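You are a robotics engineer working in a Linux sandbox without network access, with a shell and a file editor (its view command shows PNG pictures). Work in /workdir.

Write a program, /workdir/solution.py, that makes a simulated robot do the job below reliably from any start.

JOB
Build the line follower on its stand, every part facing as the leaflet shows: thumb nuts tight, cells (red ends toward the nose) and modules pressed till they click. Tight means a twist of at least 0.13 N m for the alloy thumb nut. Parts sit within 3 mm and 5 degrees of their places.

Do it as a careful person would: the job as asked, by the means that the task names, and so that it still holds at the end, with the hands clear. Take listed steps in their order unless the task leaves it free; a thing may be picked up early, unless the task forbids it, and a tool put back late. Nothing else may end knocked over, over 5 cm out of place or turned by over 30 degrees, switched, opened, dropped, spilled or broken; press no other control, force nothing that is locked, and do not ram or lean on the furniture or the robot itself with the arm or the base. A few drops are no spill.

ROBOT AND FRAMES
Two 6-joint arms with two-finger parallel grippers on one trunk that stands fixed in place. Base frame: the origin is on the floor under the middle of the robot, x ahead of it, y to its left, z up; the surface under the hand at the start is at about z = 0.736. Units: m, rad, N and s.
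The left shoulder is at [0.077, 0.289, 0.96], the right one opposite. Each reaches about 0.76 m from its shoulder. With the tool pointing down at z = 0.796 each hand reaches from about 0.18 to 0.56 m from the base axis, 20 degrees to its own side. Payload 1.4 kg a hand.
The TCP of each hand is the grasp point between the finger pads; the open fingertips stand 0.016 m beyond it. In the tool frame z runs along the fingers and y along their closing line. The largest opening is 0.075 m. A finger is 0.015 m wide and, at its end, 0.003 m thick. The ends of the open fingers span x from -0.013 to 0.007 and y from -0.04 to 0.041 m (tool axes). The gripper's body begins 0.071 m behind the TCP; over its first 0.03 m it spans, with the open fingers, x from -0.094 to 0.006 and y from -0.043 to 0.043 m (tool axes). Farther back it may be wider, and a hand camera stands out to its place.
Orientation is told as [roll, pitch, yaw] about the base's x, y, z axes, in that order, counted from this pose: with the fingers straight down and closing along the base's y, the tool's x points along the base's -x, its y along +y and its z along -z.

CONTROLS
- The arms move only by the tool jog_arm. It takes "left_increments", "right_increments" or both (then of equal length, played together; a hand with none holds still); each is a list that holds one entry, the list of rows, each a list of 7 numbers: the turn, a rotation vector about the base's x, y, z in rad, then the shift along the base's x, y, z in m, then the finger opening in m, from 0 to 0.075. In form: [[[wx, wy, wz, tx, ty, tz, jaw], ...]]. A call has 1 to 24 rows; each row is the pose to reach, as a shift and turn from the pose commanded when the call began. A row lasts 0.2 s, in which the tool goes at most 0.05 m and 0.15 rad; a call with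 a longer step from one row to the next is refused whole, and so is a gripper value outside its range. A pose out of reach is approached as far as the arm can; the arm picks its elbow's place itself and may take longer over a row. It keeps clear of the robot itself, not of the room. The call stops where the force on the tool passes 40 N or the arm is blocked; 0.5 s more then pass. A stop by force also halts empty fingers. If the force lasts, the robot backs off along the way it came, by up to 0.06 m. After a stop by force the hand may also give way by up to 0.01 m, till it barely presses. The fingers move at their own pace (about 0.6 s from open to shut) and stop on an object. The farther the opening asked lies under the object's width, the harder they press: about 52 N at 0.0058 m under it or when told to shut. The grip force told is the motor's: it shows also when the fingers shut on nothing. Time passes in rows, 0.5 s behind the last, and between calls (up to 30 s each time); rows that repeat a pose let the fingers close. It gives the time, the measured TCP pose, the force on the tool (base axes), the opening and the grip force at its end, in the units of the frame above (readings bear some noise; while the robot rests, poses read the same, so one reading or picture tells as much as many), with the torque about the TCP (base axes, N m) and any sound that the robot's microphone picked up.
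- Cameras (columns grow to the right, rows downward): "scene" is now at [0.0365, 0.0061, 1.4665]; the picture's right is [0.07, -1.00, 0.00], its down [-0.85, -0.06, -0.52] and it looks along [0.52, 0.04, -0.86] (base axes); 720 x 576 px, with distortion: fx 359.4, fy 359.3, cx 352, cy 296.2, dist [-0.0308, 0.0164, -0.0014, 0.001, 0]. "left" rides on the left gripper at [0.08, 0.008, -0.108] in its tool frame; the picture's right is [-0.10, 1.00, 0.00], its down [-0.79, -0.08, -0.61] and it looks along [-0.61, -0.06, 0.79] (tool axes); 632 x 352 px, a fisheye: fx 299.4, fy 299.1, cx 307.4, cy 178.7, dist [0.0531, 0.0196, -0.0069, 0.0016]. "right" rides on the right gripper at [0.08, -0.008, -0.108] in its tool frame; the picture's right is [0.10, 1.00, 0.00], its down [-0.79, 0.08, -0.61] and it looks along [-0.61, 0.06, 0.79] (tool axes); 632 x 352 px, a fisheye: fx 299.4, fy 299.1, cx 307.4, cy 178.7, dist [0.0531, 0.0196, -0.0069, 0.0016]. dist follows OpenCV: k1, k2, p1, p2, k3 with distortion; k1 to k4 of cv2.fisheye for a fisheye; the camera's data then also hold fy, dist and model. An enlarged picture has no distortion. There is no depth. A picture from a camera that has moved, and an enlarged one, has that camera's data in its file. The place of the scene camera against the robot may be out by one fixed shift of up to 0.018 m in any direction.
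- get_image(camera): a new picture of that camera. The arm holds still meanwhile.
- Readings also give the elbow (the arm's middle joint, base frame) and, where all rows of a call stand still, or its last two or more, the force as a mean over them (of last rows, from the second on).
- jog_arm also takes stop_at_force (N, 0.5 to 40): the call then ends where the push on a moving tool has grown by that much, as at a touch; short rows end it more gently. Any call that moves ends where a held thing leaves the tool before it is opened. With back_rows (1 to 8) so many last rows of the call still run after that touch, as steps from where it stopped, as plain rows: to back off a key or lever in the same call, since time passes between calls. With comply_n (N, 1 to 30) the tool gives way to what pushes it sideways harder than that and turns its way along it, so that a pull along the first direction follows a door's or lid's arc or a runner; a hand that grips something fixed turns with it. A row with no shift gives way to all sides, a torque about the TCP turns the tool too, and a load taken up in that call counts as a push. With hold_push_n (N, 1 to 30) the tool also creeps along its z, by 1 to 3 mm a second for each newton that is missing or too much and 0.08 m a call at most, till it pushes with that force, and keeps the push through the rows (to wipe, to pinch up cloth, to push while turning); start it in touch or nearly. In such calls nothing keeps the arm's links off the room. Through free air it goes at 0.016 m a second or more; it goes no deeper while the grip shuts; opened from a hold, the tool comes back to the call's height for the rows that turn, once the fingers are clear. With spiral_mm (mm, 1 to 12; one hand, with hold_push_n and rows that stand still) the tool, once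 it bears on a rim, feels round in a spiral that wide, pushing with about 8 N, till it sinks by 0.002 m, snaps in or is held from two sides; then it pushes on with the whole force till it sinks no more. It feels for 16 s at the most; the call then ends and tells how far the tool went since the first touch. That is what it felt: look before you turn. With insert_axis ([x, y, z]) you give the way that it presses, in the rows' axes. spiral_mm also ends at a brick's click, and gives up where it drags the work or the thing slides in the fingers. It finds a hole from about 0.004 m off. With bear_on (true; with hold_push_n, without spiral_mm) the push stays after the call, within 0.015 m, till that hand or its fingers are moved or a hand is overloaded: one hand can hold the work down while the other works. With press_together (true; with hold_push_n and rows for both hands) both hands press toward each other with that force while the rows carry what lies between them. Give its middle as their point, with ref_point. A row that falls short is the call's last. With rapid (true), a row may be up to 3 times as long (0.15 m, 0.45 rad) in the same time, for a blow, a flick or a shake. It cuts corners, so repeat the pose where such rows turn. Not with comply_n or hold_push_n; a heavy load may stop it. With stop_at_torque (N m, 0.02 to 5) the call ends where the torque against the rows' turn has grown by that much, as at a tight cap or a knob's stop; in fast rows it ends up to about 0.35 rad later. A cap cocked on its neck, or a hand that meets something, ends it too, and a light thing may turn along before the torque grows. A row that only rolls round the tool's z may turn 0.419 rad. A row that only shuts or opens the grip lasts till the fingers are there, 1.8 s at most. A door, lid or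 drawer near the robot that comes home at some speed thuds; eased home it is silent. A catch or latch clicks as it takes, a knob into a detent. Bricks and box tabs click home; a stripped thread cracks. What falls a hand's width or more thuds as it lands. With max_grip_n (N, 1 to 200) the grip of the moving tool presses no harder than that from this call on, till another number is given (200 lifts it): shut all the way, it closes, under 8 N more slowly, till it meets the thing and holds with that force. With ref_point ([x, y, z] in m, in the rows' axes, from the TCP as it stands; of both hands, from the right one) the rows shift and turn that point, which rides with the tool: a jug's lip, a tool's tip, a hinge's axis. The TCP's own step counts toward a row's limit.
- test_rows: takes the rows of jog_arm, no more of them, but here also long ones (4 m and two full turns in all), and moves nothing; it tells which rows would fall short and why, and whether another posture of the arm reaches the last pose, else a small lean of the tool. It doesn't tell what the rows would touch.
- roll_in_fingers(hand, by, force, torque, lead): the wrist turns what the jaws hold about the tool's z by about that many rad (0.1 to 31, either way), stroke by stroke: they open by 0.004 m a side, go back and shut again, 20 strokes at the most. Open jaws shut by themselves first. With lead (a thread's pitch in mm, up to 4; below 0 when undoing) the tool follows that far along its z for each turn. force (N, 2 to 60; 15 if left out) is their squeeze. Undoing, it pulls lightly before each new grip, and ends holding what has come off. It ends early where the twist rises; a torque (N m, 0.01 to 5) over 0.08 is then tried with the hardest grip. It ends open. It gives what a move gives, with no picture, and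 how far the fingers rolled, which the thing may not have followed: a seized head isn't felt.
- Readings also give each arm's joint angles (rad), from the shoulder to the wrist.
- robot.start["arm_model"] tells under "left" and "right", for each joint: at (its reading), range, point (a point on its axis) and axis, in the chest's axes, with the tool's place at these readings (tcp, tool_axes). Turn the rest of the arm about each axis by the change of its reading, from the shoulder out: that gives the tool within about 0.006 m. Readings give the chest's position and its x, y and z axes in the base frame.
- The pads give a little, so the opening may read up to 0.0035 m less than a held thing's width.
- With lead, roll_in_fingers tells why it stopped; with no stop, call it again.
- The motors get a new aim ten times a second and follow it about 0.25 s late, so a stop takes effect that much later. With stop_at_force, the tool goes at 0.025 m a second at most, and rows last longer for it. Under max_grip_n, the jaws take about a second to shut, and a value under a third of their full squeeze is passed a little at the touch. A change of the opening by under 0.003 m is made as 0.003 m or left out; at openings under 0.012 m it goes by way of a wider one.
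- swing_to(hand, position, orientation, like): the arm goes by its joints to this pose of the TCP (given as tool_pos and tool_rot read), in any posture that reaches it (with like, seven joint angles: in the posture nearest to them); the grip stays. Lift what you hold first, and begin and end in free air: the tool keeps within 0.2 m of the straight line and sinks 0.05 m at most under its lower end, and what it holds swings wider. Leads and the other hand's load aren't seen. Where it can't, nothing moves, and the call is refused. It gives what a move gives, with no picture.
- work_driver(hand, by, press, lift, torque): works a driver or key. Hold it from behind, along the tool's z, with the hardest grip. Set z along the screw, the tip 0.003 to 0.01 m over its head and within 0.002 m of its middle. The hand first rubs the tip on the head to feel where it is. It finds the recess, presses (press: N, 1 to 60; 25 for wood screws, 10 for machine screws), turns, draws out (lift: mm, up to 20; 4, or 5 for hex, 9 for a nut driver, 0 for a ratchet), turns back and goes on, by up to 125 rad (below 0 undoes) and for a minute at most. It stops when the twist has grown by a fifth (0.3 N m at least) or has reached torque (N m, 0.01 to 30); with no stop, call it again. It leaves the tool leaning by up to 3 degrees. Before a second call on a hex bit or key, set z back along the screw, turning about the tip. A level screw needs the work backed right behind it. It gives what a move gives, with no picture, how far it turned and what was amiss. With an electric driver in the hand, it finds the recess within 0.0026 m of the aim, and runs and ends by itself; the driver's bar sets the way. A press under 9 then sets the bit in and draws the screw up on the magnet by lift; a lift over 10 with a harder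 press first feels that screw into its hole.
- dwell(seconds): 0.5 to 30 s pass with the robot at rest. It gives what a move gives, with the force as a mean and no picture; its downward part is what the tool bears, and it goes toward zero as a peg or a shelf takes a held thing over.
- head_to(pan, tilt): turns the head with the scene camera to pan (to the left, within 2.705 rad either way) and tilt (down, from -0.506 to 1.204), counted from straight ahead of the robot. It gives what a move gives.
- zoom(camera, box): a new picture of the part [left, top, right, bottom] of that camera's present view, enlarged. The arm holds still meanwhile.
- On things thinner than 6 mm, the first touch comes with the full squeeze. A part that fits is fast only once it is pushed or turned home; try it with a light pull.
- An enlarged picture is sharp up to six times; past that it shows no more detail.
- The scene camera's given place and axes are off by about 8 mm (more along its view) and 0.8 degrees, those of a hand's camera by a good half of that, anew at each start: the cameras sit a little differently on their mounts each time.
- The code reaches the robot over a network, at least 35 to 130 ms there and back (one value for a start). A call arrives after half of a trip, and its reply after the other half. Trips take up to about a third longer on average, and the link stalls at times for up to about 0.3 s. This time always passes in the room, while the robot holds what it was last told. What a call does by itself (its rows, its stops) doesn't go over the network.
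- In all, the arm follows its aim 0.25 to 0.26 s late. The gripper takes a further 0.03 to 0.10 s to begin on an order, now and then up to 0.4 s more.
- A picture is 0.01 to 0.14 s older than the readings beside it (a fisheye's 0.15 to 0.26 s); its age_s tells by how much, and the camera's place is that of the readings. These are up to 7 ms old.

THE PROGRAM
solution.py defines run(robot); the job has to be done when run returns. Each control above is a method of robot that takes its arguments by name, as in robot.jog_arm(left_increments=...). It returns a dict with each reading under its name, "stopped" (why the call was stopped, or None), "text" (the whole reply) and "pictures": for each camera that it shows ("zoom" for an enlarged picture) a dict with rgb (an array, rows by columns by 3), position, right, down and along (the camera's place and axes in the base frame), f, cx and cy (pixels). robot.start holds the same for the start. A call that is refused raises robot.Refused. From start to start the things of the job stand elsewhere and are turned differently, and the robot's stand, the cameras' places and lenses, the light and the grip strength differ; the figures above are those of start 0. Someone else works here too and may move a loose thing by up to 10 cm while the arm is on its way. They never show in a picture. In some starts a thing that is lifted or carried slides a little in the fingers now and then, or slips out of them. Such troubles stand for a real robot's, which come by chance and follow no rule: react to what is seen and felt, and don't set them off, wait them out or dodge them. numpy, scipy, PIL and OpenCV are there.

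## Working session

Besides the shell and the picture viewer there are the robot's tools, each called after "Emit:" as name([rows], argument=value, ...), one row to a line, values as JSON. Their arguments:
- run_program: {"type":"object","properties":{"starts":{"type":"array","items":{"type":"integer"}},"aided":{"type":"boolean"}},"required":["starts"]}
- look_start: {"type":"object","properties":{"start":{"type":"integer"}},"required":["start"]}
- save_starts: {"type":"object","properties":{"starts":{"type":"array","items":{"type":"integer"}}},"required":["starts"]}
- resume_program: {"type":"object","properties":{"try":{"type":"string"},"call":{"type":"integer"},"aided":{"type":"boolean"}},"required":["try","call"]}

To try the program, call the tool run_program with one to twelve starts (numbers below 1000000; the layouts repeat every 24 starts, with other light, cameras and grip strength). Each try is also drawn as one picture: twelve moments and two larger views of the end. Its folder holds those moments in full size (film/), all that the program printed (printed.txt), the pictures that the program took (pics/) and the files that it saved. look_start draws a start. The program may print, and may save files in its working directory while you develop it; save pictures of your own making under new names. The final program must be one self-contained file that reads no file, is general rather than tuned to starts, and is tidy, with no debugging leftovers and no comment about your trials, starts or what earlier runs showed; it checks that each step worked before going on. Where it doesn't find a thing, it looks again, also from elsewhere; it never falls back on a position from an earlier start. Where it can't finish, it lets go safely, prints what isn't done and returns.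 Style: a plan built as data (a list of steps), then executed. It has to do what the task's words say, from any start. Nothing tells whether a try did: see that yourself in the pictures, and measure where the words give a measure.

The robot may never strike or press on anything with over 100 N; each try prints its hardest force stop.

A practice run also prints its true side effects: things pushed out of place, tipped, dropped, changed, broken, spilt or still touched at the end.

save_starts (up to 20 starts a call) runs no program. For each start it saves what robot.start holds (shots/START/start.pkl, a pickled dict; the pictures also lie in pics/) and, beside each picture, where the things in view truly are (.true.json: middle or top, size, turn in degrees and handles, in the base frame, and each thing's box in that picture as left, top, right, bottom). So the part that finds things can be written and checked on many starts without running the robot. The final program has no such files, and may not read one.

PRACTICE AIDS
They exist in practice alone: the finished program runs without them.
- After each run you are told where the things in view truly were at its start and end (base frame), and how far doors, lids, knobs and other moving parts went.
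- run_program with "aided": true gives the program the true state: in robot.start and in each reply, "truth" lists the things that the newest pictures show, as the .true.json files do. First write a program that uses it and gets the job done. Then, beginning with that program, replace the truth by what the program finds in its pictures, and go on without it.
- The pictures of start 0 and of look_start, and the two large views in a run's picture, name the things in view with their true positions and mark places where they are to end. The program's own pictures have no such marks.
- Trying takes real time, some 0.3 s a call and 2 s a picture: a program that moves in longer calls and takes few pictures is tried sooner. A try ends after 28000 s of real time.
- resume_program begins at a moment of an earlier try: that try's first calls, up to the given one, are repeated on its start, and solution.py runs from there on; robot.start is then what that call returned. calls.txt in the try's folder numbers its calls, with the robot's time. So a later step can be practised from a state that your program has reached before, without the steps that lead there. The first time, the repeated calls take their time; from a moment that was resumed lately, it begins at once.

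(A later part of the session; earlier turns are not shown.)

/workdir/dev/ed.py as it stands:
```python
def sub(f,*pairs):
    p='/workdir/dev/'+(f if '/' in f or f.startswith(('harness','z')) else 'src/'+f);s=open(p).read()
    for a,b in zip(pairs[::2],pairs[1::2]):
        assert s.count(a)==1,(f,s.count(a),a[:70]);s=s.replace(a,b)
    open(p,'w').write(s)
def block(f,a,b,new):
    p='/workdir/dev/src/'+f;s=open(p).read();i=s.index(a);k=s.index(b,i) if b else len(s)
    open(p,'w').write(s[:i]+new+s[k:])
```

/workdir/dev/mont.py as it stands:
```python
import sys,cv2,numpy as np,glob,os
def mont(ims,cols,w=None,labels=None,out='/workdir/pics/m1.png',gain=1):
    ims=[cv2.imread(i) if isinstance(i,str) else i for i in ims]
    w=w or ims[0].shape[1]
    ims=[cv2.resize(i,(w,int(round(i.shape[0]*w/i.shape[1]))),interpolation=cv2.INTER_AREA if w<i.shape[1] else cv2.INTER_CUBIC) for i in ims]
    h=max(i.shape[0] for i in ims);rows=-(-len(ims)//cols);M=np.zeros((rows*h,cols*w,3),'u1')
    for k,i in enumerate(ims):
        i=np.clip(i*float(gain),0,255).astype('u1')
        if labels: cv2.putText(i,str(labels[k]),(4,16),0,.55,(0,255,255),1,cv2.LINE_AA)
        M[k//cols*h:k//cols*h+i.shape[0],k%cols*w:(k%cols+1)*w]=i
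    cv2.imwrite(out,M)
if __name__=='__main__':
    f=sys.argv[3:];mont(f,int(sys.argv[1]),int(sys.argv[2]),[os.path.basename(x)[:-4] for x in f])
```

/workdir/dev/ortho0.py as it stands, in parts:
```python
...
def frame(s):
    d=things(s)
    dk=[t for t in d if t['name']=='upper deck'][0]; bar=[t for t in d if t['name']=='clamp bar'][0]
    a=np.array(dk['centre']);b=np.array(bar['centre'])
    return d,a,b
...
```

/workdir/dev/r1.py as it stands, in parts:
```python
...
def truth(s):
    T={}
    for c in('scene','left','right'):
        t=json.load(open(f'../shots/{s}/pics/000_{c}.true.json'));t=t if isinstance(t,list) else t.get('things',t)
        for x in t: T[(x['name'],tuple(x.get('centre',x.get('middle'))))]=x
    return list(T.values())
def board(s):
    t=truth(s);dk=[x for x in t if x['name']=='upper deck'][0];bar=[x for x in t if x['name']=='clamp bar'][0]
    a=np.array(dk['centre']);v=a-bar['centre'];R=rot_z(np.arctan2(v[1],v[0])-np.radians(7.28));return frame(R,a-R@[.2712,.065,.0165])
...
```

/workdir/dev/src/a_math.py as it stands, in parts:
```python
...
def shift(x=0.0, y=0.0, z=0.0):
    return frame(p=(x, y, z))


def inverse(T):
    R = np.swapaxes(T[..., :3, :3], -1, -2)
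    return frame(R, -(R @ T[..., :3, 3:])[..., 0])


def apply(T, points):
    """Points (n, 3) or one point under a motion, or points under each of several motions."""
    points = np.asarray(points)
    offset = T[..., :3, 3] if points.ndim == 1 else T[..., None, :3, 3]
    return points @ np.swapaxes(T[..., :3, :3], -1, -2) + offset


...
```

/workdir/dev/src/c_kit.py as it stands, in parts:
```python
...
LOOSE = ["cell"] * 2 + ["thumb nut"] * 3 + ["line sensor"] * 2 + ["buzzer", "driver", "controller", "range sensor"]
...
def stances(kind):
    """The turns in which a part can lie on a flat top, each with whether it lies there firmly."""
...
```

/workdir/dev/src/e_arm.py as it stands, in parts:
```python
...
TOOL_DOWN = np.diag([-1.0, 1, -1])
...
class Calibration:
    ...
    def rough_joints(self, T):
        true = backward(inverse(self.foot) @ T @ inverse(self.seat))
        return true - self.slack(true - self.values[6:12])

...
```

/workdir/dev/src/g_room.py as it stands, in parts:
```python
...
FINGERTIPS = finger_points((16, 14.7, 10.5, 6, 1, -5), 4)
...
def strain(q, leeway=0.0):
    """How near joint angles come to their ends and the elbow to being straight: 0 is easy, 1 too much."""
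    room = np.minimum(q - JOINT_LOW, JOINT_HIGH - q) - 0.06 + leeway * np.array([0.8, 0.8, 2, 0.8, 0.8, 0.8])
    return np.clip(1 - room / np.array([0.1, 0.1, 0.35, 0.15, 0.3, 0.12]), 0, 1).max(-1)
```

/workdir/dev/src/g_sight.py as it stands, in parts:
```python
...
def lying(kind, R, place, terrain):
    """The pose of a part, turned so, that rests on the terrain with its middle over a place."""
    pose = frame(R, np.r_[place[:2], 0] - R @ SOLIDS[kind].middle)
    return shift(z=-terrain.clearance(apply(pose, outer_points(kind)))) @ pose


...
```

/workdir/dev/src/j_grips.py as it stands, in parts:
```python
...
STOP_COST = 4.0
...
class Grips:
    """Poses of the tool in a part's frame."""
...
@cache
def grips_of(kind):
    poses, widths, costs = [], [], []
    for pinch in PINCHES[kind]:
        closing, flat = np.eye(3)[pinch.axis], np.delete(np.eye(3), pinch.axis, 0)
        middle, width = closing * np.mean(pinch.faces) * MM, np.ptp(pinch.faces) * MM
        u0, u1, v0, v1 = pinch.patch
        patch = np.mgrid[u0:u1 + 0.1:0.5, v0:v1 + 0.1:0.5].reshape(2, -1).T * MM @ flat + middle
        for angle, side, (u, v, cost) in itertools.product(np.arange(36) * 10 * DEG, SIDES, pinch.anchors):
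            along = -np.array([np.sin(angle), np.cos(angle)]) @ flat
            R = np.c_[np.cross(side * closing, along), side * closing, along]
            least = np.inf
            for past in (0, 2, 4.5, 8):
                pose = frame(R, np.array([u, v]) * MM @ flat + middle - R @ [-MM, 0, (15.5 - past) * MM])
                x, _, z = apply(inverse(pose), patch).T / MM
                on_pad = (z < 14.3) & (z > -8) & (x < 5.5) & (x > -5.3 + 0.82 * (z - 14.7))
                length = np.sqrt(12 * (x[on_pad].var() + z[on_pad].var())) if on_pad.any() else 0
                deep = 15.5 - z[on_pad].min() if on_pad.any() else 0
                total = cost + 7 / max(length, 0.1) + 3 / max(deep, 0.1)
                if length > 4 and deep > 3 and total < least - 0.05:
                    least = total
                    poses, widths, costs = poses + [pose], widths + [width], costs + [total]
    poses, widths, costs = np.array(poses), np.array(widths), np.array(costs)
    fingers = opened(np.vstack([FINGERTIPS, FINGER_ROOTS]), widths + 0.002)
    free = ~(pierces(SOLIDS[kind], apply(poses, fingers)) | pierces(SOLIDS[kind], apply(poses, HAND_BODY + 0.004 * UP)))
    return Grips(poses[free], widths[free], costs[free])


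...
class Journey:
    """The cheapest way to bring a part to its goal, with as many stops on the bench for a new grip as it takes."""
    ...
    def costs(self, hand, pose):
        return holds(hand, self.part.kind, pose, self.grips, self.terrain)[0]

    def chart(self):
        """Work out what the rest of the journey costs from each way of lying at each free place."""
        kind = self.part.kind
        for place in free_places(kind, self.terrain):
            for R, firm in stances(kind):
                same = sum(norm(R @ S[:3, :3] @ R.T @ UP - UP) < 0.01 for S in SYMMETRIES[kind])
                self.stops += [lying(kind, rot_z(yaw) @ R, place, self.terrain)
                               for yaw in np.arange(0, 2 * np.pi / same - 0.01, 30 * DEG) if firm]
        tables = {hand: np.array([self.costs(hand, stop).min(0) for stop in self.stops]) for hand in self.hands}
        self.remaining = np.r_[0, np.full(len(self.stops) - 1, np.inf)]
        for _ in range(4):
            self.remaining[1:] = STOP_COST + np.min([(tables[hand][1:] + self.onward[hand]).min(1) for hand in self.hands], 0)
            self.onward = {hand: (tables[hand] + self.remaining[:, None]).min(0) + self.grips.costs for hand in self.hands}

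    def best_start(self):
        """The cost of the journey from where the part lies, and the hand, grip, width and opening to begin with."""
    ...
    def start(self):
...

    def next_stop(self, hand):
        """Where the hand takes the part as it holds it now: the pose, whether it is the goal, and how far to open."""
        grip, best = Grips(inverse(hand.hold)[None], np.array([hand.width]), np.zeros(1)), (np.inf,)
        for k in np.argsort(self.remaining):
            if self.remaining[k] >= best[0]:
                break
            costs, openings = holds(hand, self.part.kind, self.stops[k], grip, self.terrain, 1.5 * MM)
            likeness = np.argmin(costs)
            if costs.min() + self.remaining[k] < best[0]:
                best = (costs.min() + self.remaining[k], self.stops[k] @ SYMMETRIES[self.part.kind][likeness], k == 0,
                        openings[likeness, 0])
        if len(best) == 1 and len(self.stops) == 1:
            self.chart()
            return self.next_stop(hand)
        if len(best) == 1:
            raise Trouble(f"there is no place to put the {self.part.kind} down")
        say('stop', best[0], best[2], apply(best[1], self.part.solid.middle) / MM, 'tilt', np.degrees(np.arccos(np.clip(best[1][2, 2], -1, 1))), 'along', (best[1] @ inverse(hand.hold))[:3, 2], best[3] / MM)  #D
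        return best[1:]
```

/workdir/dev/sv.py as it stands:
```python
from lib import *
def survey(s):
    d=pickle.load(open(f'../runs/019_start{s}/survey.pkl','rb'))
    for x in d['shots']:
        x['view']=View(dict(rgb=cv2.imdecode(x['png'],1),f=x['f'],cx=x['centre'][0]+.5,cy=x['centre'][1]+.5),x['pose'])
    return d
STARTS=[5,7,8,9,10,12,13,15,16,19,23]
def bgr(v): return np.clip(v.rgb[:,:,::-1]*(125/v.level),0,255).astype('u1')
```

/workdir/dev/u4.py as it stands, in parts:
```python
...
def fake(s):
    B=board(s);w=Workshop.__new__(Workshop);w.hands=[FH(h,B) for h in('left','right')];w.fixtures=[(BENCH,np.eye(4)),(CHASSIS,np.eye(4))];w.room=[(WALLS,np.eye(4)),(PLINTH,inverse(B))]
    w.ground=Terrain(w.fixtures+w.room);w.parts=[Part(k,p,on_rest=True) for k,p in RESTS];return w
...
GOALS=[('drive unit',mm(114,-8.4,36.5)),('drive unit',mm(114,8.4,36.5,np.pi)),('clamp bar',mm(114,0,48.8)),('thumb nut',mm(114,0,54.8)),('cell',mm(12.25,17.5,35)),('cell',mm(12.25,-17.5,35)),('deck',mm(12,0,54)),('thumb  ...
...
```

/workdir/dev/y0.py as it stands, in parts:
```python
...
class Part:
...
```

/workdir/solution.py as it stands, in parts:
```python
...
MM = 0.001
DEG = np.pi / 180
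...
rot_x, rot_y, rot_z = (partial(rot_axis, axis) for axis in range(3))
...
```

View /workdir/start0/pics/000_scene.png

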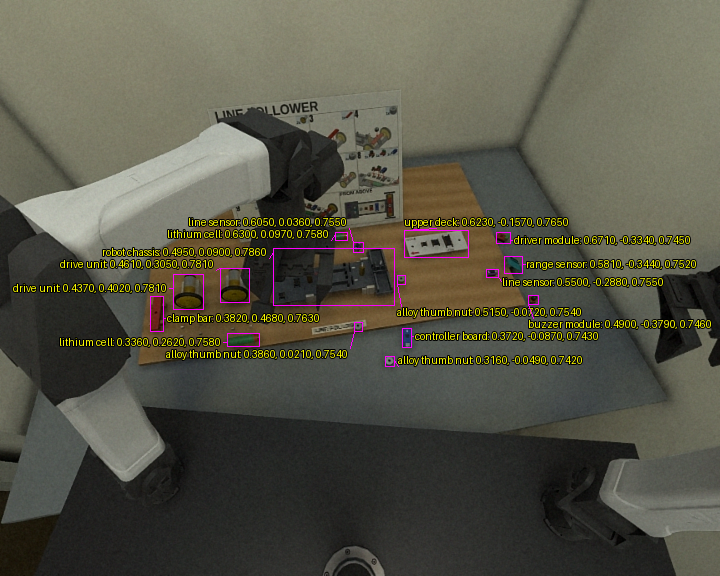

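```bash
cd /workdir/dev; ./L 016 200 | tail -14; ./L 017 190 | sed 's/Your move.*//' | sed -n '1,4p;18,46p'
```

```text
[83 152s] truth (([71.93, 0.09, 65.5]), (126.8), 0)
[84 154s] tq 0.3 104.61 [-0.12, -0.1, 0.0] [0.35 -5.34 -2.89] 15.6 
[85 154s] truth (([71.93, 0.09, 65.5]), (126.8), 0)
[86 156s] tq 0.35 104.44 [-0.08, -0.06, 0.06] [-0.65 -5.42 -3.09] 15.6 
[87 156s] truth (([72.02, -0.9 , 65.5]), (126.8), 0)
[88 157s] tq 0.4 104.36 [-0.1, -0.04, 0.05] [-0.33 -5.6 -2.69] 15.6 
[89 157s] truth (([72.02, -0.9 , 65.5]), (126.8), 0)
[90 159s] tq 0.5 103.88 [-0.1, -0.04, 0.19] [2.11 -5.99 -3.5] 15.6 
[91 159s] truth (([71.93, 0.09, 66.5]), (125.8), 0)
[92 161s] tq 0.6 103.51 [-0.17, -0.05, 0.22] [0.25 -6.55 -3.01] 15.6 
[93 161s] truth (([71.93, 0.09, 67.5]), (125.8), 0)
[94 162s] tq 0.8 102.21 [-0.03, -0.06, 0.25] [0.55 -4.11 -3.77] 15.6 
[95 162s] truth (([71.93, 0.09, 67.5]), (124.8), 0)
[98 165s] truth (([71.93, 0.09, 62.5]), (125.8), 0)
[60 107s] stroke [0.04, -0.12, 0.04] truth (([71.93, 0.09, 64.5]), (127.8), 1) (([-0.32, 0.04, 37.5]), (-0.1), 1)
[62 113s] stroke [-0.03, -0.08, 0.03] truth (([71.93, 0.09, 63.5]), (-52.1), 1) (([-0.32, 0.04, 37.5]), (-0.1), 0)
[64 118s] stroke [-0.05, -0.09, 0.08] truth (([71.93, 0.09, 63.5]), (163.8), 0) (([-0.32, 0.04, 37.5]), (-0.1), 0)
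[68 123s] a 28.65 tool 28.69 lag [2.11 -5.21 14.2 -15.99 11. 12.02] [-0.05, -0.01, 0.08] [-1.11 3.6 1.46] 16.6 truth (([71.93, 0.09, 63.5]), (160.8), 0) 
[96 139s] a -11.46 tool -10.49 lag [-0.39 24.95 -8.72 4.41 18.47 26.62] [0.16, -0.13, 0.23] [1.65 -2.89 1.25] 16.6 truth (([71.93, 0.09, 63.5]), (121.8), 0) 
[98 140s] a -14.32 tool -13.32 lag [1.7 26.71 -11.51 7.57 18.98 27.09] [0.07, -0.08, 0.24] [1.51 -3.71 1.54] 16.6 truth (([71.93, 0.09, 63.5]), (119.8), 0) 
[100 141s] a -17.19 tool -15.3 lag [-1.14 26.55 -11.84 9.49 20.43 42.22] [0.11, -0.03, 0.38] [2.3 -3.54 1.14] 16.6 truth (([71.93, 0.09, 62.5]), (118.8), 0) 
[102 142s] a -20.05 tool -18.01 lag [1.26 28.81 -16.45 15.7 20.85 45.13] [0.12, 0.0, 0.32] [1.64 -4.04 3.83] 16.6 truth (([71.93, 0.09, 62.5]), (118.8), 0) 
[104 143s] a -22.92 tool -21.59 lag [0.8 24.21 -8.08 6.78 18.13 32.72] [0.12, -0.06, 0.28] [2.26 -4.26 2.03] 16.6 truth (([71.93, 0.09, 62.5]), (118.8), 0) 
[106 144s] a -25.78 tool -24.76 lag [0.8 26.34 -12.68 11.6 16.08 27.83] [0.11, 0.0, 0.23] [1.45 -5.33 1.71] 16.4 truth (([71.93, 0.09, 62.5]), (118.8), 0) 
[108 145s] a -28.65 tool -27.7 lag [1.63 25.73 -11.51 9.19 16.63 26.65] [0.11, -0.01, 0.14] [2.74 -6.32 1.9] 16.4 truth (([71.93, 0.09, 62.5]), (118.8), 0) 
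[112 150s] a 28.65 tool 30.76 lag [-0.46 -3.59 22.56 -18.11 20.13 43.94] [0.0, 0.11, 0.35] [-1. 4.69 2.88] 16.6 truth (([71.93, 0.09, 62.5]), (118.8), 0) 
[114 151s] a 25.78 tool 27.63 lag [1.84 -0.49 17.64 -16.18 19.33 39.53] [0.04, 0.04, 0.33] [-1. 2.32 0.44] 16.6 truth (([71.93, 0.09, 62.5]), (118.8), 0) 
[116 152s] a 22.92 tool 24.49 lag [0.53 2.7 13.75 -18.09 17.77 35.03] [0.04, 0.09, 0.3] [-0.36 1.87 0.53] 16.6 truth (([71.93, 0.09, 62.5]), (118.8), 0) 
[118 153s] a 20.05 tool 21.17 lag [-0.52 6.25 9.08 -11.95 14.29 27.94] [0.06, 0.05, 0.27] [0.23 0.8 1.31] 16.6 truth (([71.93, 0.09, 62.5]), (118.8), 0) 
[120 154s] a 17.19 tool 17.59 lag [-0.35 10.7 2.51 1.32 11.48 16.38] [0.06, 0.04, 0.12] [0.09 -1.11 0.78] 16.4 truth (([71.93, 0.09, 62.5]), (118.8), 0) 
[122 155s] a 14.32 tool 13.95 lag [0.33 14.87 -1.58 10.54 7. 3.53] [-0.01, 0.04, -0.04] [0.88 -0.93 0.08] 15.8 truth (([72.02, -0.9 , 63.5]), (119.8), 0) 
[124 156s] a 11.46 tool 11.81 lag [-0.23 18.39 -6.02 13.48 9.09 16.05] [0.01, 0.04, 0.13] [1. -3.54 0.64] 15.6 truth (([72.02, -0.9 , 63.5]), (118.8), 0) 
[126 158s] a 8.59 tool 9.52 lag [0.61 22.47 -7.16 14.91 10.8 26.24] [0.05, 0.0, 0.2] [2.99 -4.58 0.72] 15.6 truth (([72.02, -0.9 , 62.5]), (118.8), 0) 
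[128 159s] a 5.73 tool 7.26 lag [0.32 27.29 -7.93 16.51 14.1 36.43] [0.07, -0.04, 0.31] [2.13 -2.66 1.66] 15.6 truth (([71.93, 0.09, 62.5]), (118.8), 0) 
[130 160s] a 2.86 tool 4.9 lag [0.54 27.32 -2.91 10.85 16.44 45.19] [0.13, 0.02, 0.43] [2.79 -4.6 1.02] 15.6 truth (([71.93, 0.09, 62.5]), (118.8), 0) 
[132 161s] a 0.0 tool 2.48 lag [-1.02 28.19 -4.42 14.2 17.3 52.97] [0.13, -0.02, 0.54] [2.93 -3.8 2.24] 15.6 truth (([71.93, 0.09, 62.5]), (118.8), 0) 
[134 162s] a -2.86 tool -0.18 lag [-0.51 29.32 -7.24 19.6 17.32 56.71] [0.16, 0.04, 0.58] [2.69 -4.52 1.63] 15.6 truth (([71.93, 0.09, 62.5]), (118.8), 0) 
[136 163s] a -5.73 tool -3.09 lag [-0.56 27.01 -2.93 15.41 15.69 56.45] [0.24, 0.04, 0.52] [3.53 -5.03 0.52] 15.8 truth (([71.93, 0.09, 62.5]), (118.8), 0) 
[138 164s] a -8.59 tool -6.14 lag [-0.05 27.68 -4.45 20.38 13.45 53.56] [0.23, 0.06, 0.45] [2.74 -2.83 3.35] 16.0 truth (([71.93, 0.09, 62.5]), (118.8), 0) 
[140 166s] a -11.46 tool -8.48 lag [0.68 26.94 -2.76 18.96 14.16 63.04] [0.24, 0.04, 0.54] [3.24 -5.18 1.82] 16.0 truth (([71.93, 0.09, 62.5]), (118.8), 0) 
[142 167s] a -14.32 tool -11.74 lag [0.68 26.53 -2.45 20.55 9.92 56.97] [0.14, 0.04, 0.5] [0.75 -1.78 2.47] 16.0 truth (([71.93, 0.09, 62.5]), (118.8), 0) 
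[144 168s] a -17.19 tool -17.3 lag [-0.31 1.03 -2.24 1.26 -0.09 -1.36] [-0.01, 0.01, 0.0] [0.07 0.4 0.31] 0.0 truth (([71.93, 0.09, 62.5]), (119.8), 0) stopped in row 2 (right hand): the hel
```

```bash
cd /workdir/dev; cat > u5.py <<'E'
from u4 import *
def tool_at(p, yaw=0., lean=0., roll=0.):
    return frame(rot_x(lean) @ rot_z(yaw) @ rot_z(np.pi / 2) @ TOOL_DOWN, p)@shift(z=-.016)
for s in range(24):
    w=fake(s);H=w.hands[1];o=[]
    for yaw in (0,np.pi,np.pi/2,-np.pi/2):
        ok=[l for l in range(-10,61,2) if max(strain(H.calibration.rough_joints(tool_at([.285,.065,z],yaw,l*DEG))) for z in (.018,.048))<1]
        o.append((min(ok),max(ok)) if ok else None)
    print(s,H.calibration.foot[:2,3].round(2),o, H.calibration.rough_joints(tool_at([.285,.065,.02],np.pi,.5)).round(1))
E
python u5.py
```

```text
0 [ 0.28 -0.52] [(24, 60), None, (14, 60), (14, 60)] [ 0.2  0.9  0.   0.2 -0.   3.1]
1 [ 0.19 -0.41] [(4, 60), None, (-8, 60), (-4, 60)] [-0.3  0.6  0.5 -0.1 -0.1  2.9]
2 [ 0.19 -0.4 ] [(2, 60), None, (-8, 60), (-6, 60)] [-0.4  0.6  0.6 -0.1 -0.1  2.9]
3 [ 0.24 -0.45] [(10, 60), None, (0, 60), (2, 60)] [-0.3  0.7  0.4 -0.  -0.1  3. ]
4 [ 0.34 -0.5 ] [(22, 60), None, (14, 60), (12, 60)] [ 0.3  0.8  0.1  0.2  0.1 -3. ]
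5 [ 0.35 -0.47] [(14, 60), None, (6, 60), (4, 60)] [ 0.2  0.7  0.3  0.1  0.1 -3. ]
6 [ 0.34 -0.5 ] [(22, 60), None, (14, 60), (12, 60)] [ 0.2  0.8  0.1  0.1  0.1 -3. ]
7 [ 0.27 -0.53] [(26, 60), None, (16, 60), (18, 60)] [ 0.2  0.9 -0.   0.2 -0.   3.1]
8 [ 0.35 -0.5 ] [(22, 60), None, (14, 60), (12, 60)] [ 0.3  0.9  0.1  0.1  0.1 -3. ]
9 [ 0.26 -0.46] [(12, 60), None, (2, 60), (4, 60)] [-0.1  0.7  0.4  0.  -0.   3.1]
10 [ 0.22 -0.49] [(20, 60), None, (8, 60), (12, 60)] [ 0.   0.8  0.2  0.1 -0.1  3. ]
11 [ 0.38 -0.44] [(10, 60), None, (2, 60), (-2, 60)] [ 0.   0.7  0.4  0.   0.1 -2.9]
12 [ 0.39 -0.49] [(22, 60), None, (14, 60), (10, 60)] [ 0.4  0.9  0.1  0.1  0.1 -2.9]
13 [ 0.29 -0.44] [(8, 60), None, (-2, 60), (-2, 60)] [-0.2  0.6  0.5 -0.   0.  -3.1]
14 [ 0.26 -0.43] [(6, 60), None, (-4, 60), (-4, 60)] [-0.1  0.6  0.5 -0.1 -0.   3.1]
15 [ 0.38 -0.56] [(36, 60), None, (30, 60), (26, 60)] [ 0.4  1.1 -0.4  0.4  0.1 -3. ]
16 [ 0.37 -0.4 ] [(0, 60), None, (-8, 60), (-10, 60)] [ 0.   0.6  0.6 -0.1  0.1 -2.9]
17 [ 0.27 -0.43] [(6, 60), None, (-4, 60), (-2, 60)] [-0.2  0.6  0.5 -0.1 -0.   3.1]
18 [ 0.38 -0.54] [(30, 60), None, (24, 60), (20, 60)] [ 0.4  1.  -0.2  0.3  0.1 -3. ]
19 [ 0.39 -0.49] [(20, 60), None, (12, 60), (8, 60)] [ 0.4  0.8  0.1  0.1  0.1 -2.9]
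20 [ 0.3  -0.51] [(24, 60), None, (14, 60), (14, 60)] [ 0.2  0.9  0.   0.1  0.  -3.1]
21 [ 0.37 -0.53] [(30, 60), None, (22, 60), (18, 60)] [ 0.4  0.9 -0.1  0.3  0.1 -3. ]
22 [ 0.25 -0.5 ] [(20, 60), None, (10, 60), (12, 60)] [ 0.   0.8  0.1  0.1 -0.   3.1]
23 [ 0.38 -0.45] [(12, 60), None, (4, 60), (0, 60)] [ 0.2  0.7  0.4  0.   0.1 -2.9]
```

```bash
cd /workdir/dev; cat > e1.py <<'E'
from ed import *
sub('j_grips.py','''    return Grips(poses[free], widths[free], costs[free])
''','''    found = list(zip(poses[free], widths[free], costs[free])) + (socket_grips() if kind == "deck" else [])
    return Grips(*map(np.array, zip(*found)))
''','''@cache
def grips_of(kind):''','''def socket_grips():
    """The fingertips stand on the deck and close on its two rear sockets; so the hand may lean, and reaches farther."""
    poses = [frame(rot_x(lean * DEG) @ rot_z(np.pi / 2) @ TOOL_DOWN) for lean in range(0, 46, 5)]
    soles = [min(apply(pose, FINGERTIPS), key=lambda point: point[2]) * [0, 1, 1] for pose in poses]
    return [(shift(*(np.array([13.5, 0, 2.5]) * MM - sole)) @ pose, 48.7 * MM, 3.5) for pose, sole in zip(poses, soles)]


@cache
def grips_of(kind):''',
'''    def next_stop(self, hand):
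        """Where the hand takes the part as it holds it now: the pose, whether it is the goal, and how far to open."""
        grip, best = Grips(inverse(hand.hold)[None], np.array([hand.width]), np.zeros(1)), (np.inf,)
        for k in np.argsort(self.remaining):''','''    def next_stop(self, hand, aside=False):
        """Where the hand takes the part as it holds it now: the pose, whether it is the goal, and how far to open."""
        grip, best = Grips(inverse(hand.hold)[None], np.array([hand.width]), np.zeros(1)), (np.inf,)
        for k in np.argsort(self.remaining)[int(aside):]:''',
'return self.next_stop(hand)','return self.next_stop(hand, aside)',
'''        for _ in range(4):
            self.remaining[1:] = STOP_COST + np.min([(tables[hand][1:] + self.onward[hand]).min(1) for hand in self.hands], 0)
            self.onward = {hand: (tables[hand] + self.remaining[:, None]).min(0) + self.grips.costs for hand in self.hands}
''','''        for _ in range(4):
            self.remaining[1:] = STOP_COST + np.min([(tables[hand][1:] + self.onward[hand]).min(1) for hand in self.hands], 0)
            self.onward = {hand: (tables[hand] + self.remaining[:, None]).min(0) + self.grips.costs for hand in self.hands}
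        self.remaining = np.minimum(self.remaining, 10 * STOP_COST)
''')
E
python e1.py; cat > u6.py <<'E'
from u4 import *
# chart tests with the poses found in the surveys
import r1
KINDS = {'drive unit': 'drive unit', 'clamp bar': 'clamp bar', 'upper deck': 'deck', 'lithium cell': 'cell', 'line sensor': 'line sensor',
         'alloy thumb nut': 'thumb nut', 'controller board': 'controller', 'driver module': 'driver', 'buzzer module': 'buzzer', 'range sensor': 'range sensor'}
def populate(w,s):
    B=board(s);byaw=np.arctan2(B[1,0],B[0,0])
    for t in r1.truth(s):
        k=KINDS.get(t['name'])
        if k not in LOOSE: continue
        c=apply(inverse(B),np.array(t['centre']));tilt=t.get('tilt',0)
        if k=='cell': R=np.eye(3)
        else: R=min(stances(k),key=lambda st:abs(np.degrees(np.arccos(np.clip(st[0][2,2],-1,1)))-tilt))[0]
        w.parts.append(Part(k,lying(k,rot_z(t['yaw']*DEG-byaw)@R,c,w.ground)))
def simulate(w,part,g):
    J=Journey(w,part,g);o=''
    for n in range(5):
        try:
            H,grip,width,opening=J.start();c=J.best_start()[0]
            H.hold,H.width=inverse(grip),width
            pose,last,_=J.next_stop(H)
        except Trouble as e: return o+'!!'
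        o+=('%.0f'%c if n==0 else '')+H.hand[0].upper();part.pose=pose
        if last: break
    return o
if __name__=='__main__':
  for s in map(int,sys.argv[1:]):
    w=fake(s);populate(w,s);o=[];t0=time.time()
    for k,g in GOALS:
        ps=[p for p in w.parts if p.kind==k and not p.fitted]
        if not ps: w.parts.append(Part(k,g,True));o.append('-');continue
        part=min(ps,key=lambda p:Journey(w,p,g).best_start()[0])
        tilt=np.degrees(np.arccos(np.clip(part.pose[2,2],-1,1)))
        o.append(k[:3]+(f'({tilt:.0f})' if tilt>5 else '')+simulate(w,part,g));part.pose=g;part.fitted=True
    print(s,*o,'%.0fs'%(time.time()-t0))
E
python u6.py 0 1 2 3 4 5 6 7 8 9 10 11 > /tmp/a.txt 2>&1 & python u6.py 12 13 14 15 16 17 18 19 20 21 22 23 > /tmp/b.txt 2>&1; wait; cat /tmp/a.txt /tmp/b.txt
```

```text
Traceback (most recent call last):
  File "/workdir/dev/u6.py", line 34, in <module>
    o.append(k[:3]+(f'({tilt:.0f})' if tilt>5 else '')+simulate(w,part,g));part.pose=g;part.fitted=True
                                                       ~~~~~~~~^^^^^^^^^^
  File "/workdir/dev/u6.py", line 19, in simulate
    H,grip,width,opening=J.start();c=J.best_start()[0]
                         ~~~~~~~^^
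  File "/workdir/dev/src/j_grips.py", line 180, in start
    say('start', self.part.kind, cost, start[0].hand, 'width', start[2] / MM, start[3] / MM, 'along', (self.part.pose @ start[1])[:3, 2], 'tip', apply(start[1], np.array([0, 0, .016])) / MM, len(self.stops))  #D
    ^^^
NameError: name 'say' is not defined
Traceback (most recent call last):
  File "/workdir/dev/u6.py", line 34, in <module>
    o.append(k[:3]+(f'({tilt:.0f})' if tilt>5 else '')+simulate(w,part,g));part.pose=g;part.fitted=True
                                                       ~~~~~~~~^^^^^^^^^^
  File "/workdir/dev/u6.py", line 19, in simulate
    H,grip,width,opening=J.start();c=J.best_start()[0]
                         ~~~~~~~^^
  File "/workdir/dev/src/j_grips.py", line 180, in start
    say('start', self.part.kind, cost, start[0].hand, 'width', start[2] / MM, start[3] / MM, 'along', (self.part.pose @ start[1])[:3, 2], 'tip', apply(start[1], np.array([0, 0, .016])) / MM, len(self.stops))  #D
    ^^^
NameError: name 'say' is not defined
```

```bash
cd /workdir/dev; cat >> lib.py <<'E'
def say(*a,**k):
    if os.environ.get('SAY'): print(*a)
def snap(*a,**k): pass
def fmt(d): return np.r_[d[:3] / DEG, d[3:] / MM]
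E
export OMP_NUM_THREADS=1; python u6.py 0 1 2 3 4 5 6 7 8 9 10 11 > /tmp/a.txt 2>&1 & OMP_NUM_THREADS=1 python u6.py 12 13 14 15 16 17 18 19 20 21 22 23 > /tmp/b.txt 2>&1; wait; cat /tmp/a.txt /tmp/b.txt
```

```text
0 dri1L dri2L cla2L thu2R cel1L cel9LL dec5R thu1L thu3R buz3R dri9RL con2L ran(90)7RL lin!! lin4R 13s
1 dri1R dri2R cla7LR thu1R cel1R cel1R dec1R thu1R thu1R buz2R dri4R con2R ran(90)!! lin1R lin1R 7s
2 dri1R dri2R cla7LR thu1R cel1R cel1R dec1R thu1R thu2R buz1R dri1R con1R ran(90)7RR lin1R lin2R 7s
3 dri2R dri8LR cla8LR thu1R cel6LR cel!! dec3R thu2R thu1R buz2R dri1R con1R ran(90)13RRR lin2R lin9RL 15s
4 dri1L dri4L cla2L thu3R cel1L cel1L dec5R thu4R thu(180)!! buz5R dri3R con4R ran(90)12RRL lin1L lin1L 9s
5 dri1L dri4L cla2L thu2R cel2L cel3L dec5R thu3R thu2R buz(104)9RL dri3R con2R ran(90)7RL lin5L lin!! 10s
6 dri1L dri9LR cla3L thu3R cel2L cel2L dec5R thu1L thu!! buz4L dri7RL con3R ran(90)12RRL lin1L lin2L 15s
7 dri1L dri2L cla3L thu3R cel1L cel1L dec5R thu(90)10RL thu(180)!! buz3R dri6RL con9RL ran(90)!! lin1L lin!! 16s
8 dri1L dri4L cla2L thu3L cel1L cel4L dec5R thu1L thu2L buz(180)11LL dri(158)15RLL con(177)!! ran(90)12RRL lin2L lin9RL 14s
9 dri1L dri7LR cla5L thu1R cel3L cel3L dec4R thu2L thu1R buz2R dri2R con2R ran(99)12RL lin3R lin!! 11s
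10 dri1L dri4L cla5L thu1R cel2L cel1L dec4R thu1L thu1R buz6R dri2R con3R ran(90)12RRL lin3R lin!! 8s
11 dri2L dri8LR cla4L thu2R cel3L cel3L dec2R thu3L thu2R buz3R dri3R con4R ran(90)13RL lin!! lin7RL 13s
12 dri0L dri2L cla2L thu1L cel1L cel1L dec5R thu2L thu3R buz5R dri4R con3R ran(90)7RL lin1L lin7RL 9s
13 dri3L dri7LR cla8LR thu1R cel1R cel4L dec1R thu3R thu1R buz2R dri2R con(177)!! ran(90)12RR lin3R lin(82)9RL 14s
14 dri1L dri6LR cla4L thu1R cel2L cel3L dec1R thu2R thu3R buz1R dri2R con1R ran(99)!! lin3R lin4R 10s
15 dri1L dri3L cla2L thu3L cel1L cel1L dec13RL thu4L thu(90)11RR buz!! dri!! con8RL ran(99)3L lin2L lin3L 13s
16 dri2L dri7LR cla3L thu1R cel3L cel2L dec2R thu3L thu1R buz2R dri2R con2R ran(90)13RL lin!! lin(180)14LLL 14s
17 dri2L dri3R cla7LR thu1R cel2R cel3R dec1R thu2R thu!! buz(104)11RL dri1R con2R ran(90)10RR lin2R lin2R 12s
18 dri1L dri2L cla2L thu2L cel1L cel3L dec12RL thu2L thu3R buz4L dri9RL con4R ran(90)7LL lin!! lin7RL 14s
19 dri0L dri1L cla2L thu1L cel1L cel1L dec5R thu4R thu!! buz2L dri4R con3R ran(90)!! lin!! lin(180)14LLL 12s
20 dri1L dri2L cla2L thu2R cel1L cel6LL dec5R thu3R thu!! buz8RL dri6R con7RL ran(90)8RL lin2L lin(180)14RLL 14s
21 dri0L dri2L cla2L thu1L cel1L cel1L dec7R thu2L thu3R buz1L dri7RL con4R ran(90)7RL lin1L lin(180)14RRL 10s
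22 dri1L dri8LR cla4L thu2R cel2L cel2L dec4R thu4R thu!! buz3R dri2L con(177)!! ran(90)12RRL lin3R lin2R 12s
23 dri1L dri4L cla2L thu2R cel1L cel8LL dec3R thu3R thu2R buz3R dri3R con4R ran(99)!! lin1L lin2L 7s
```

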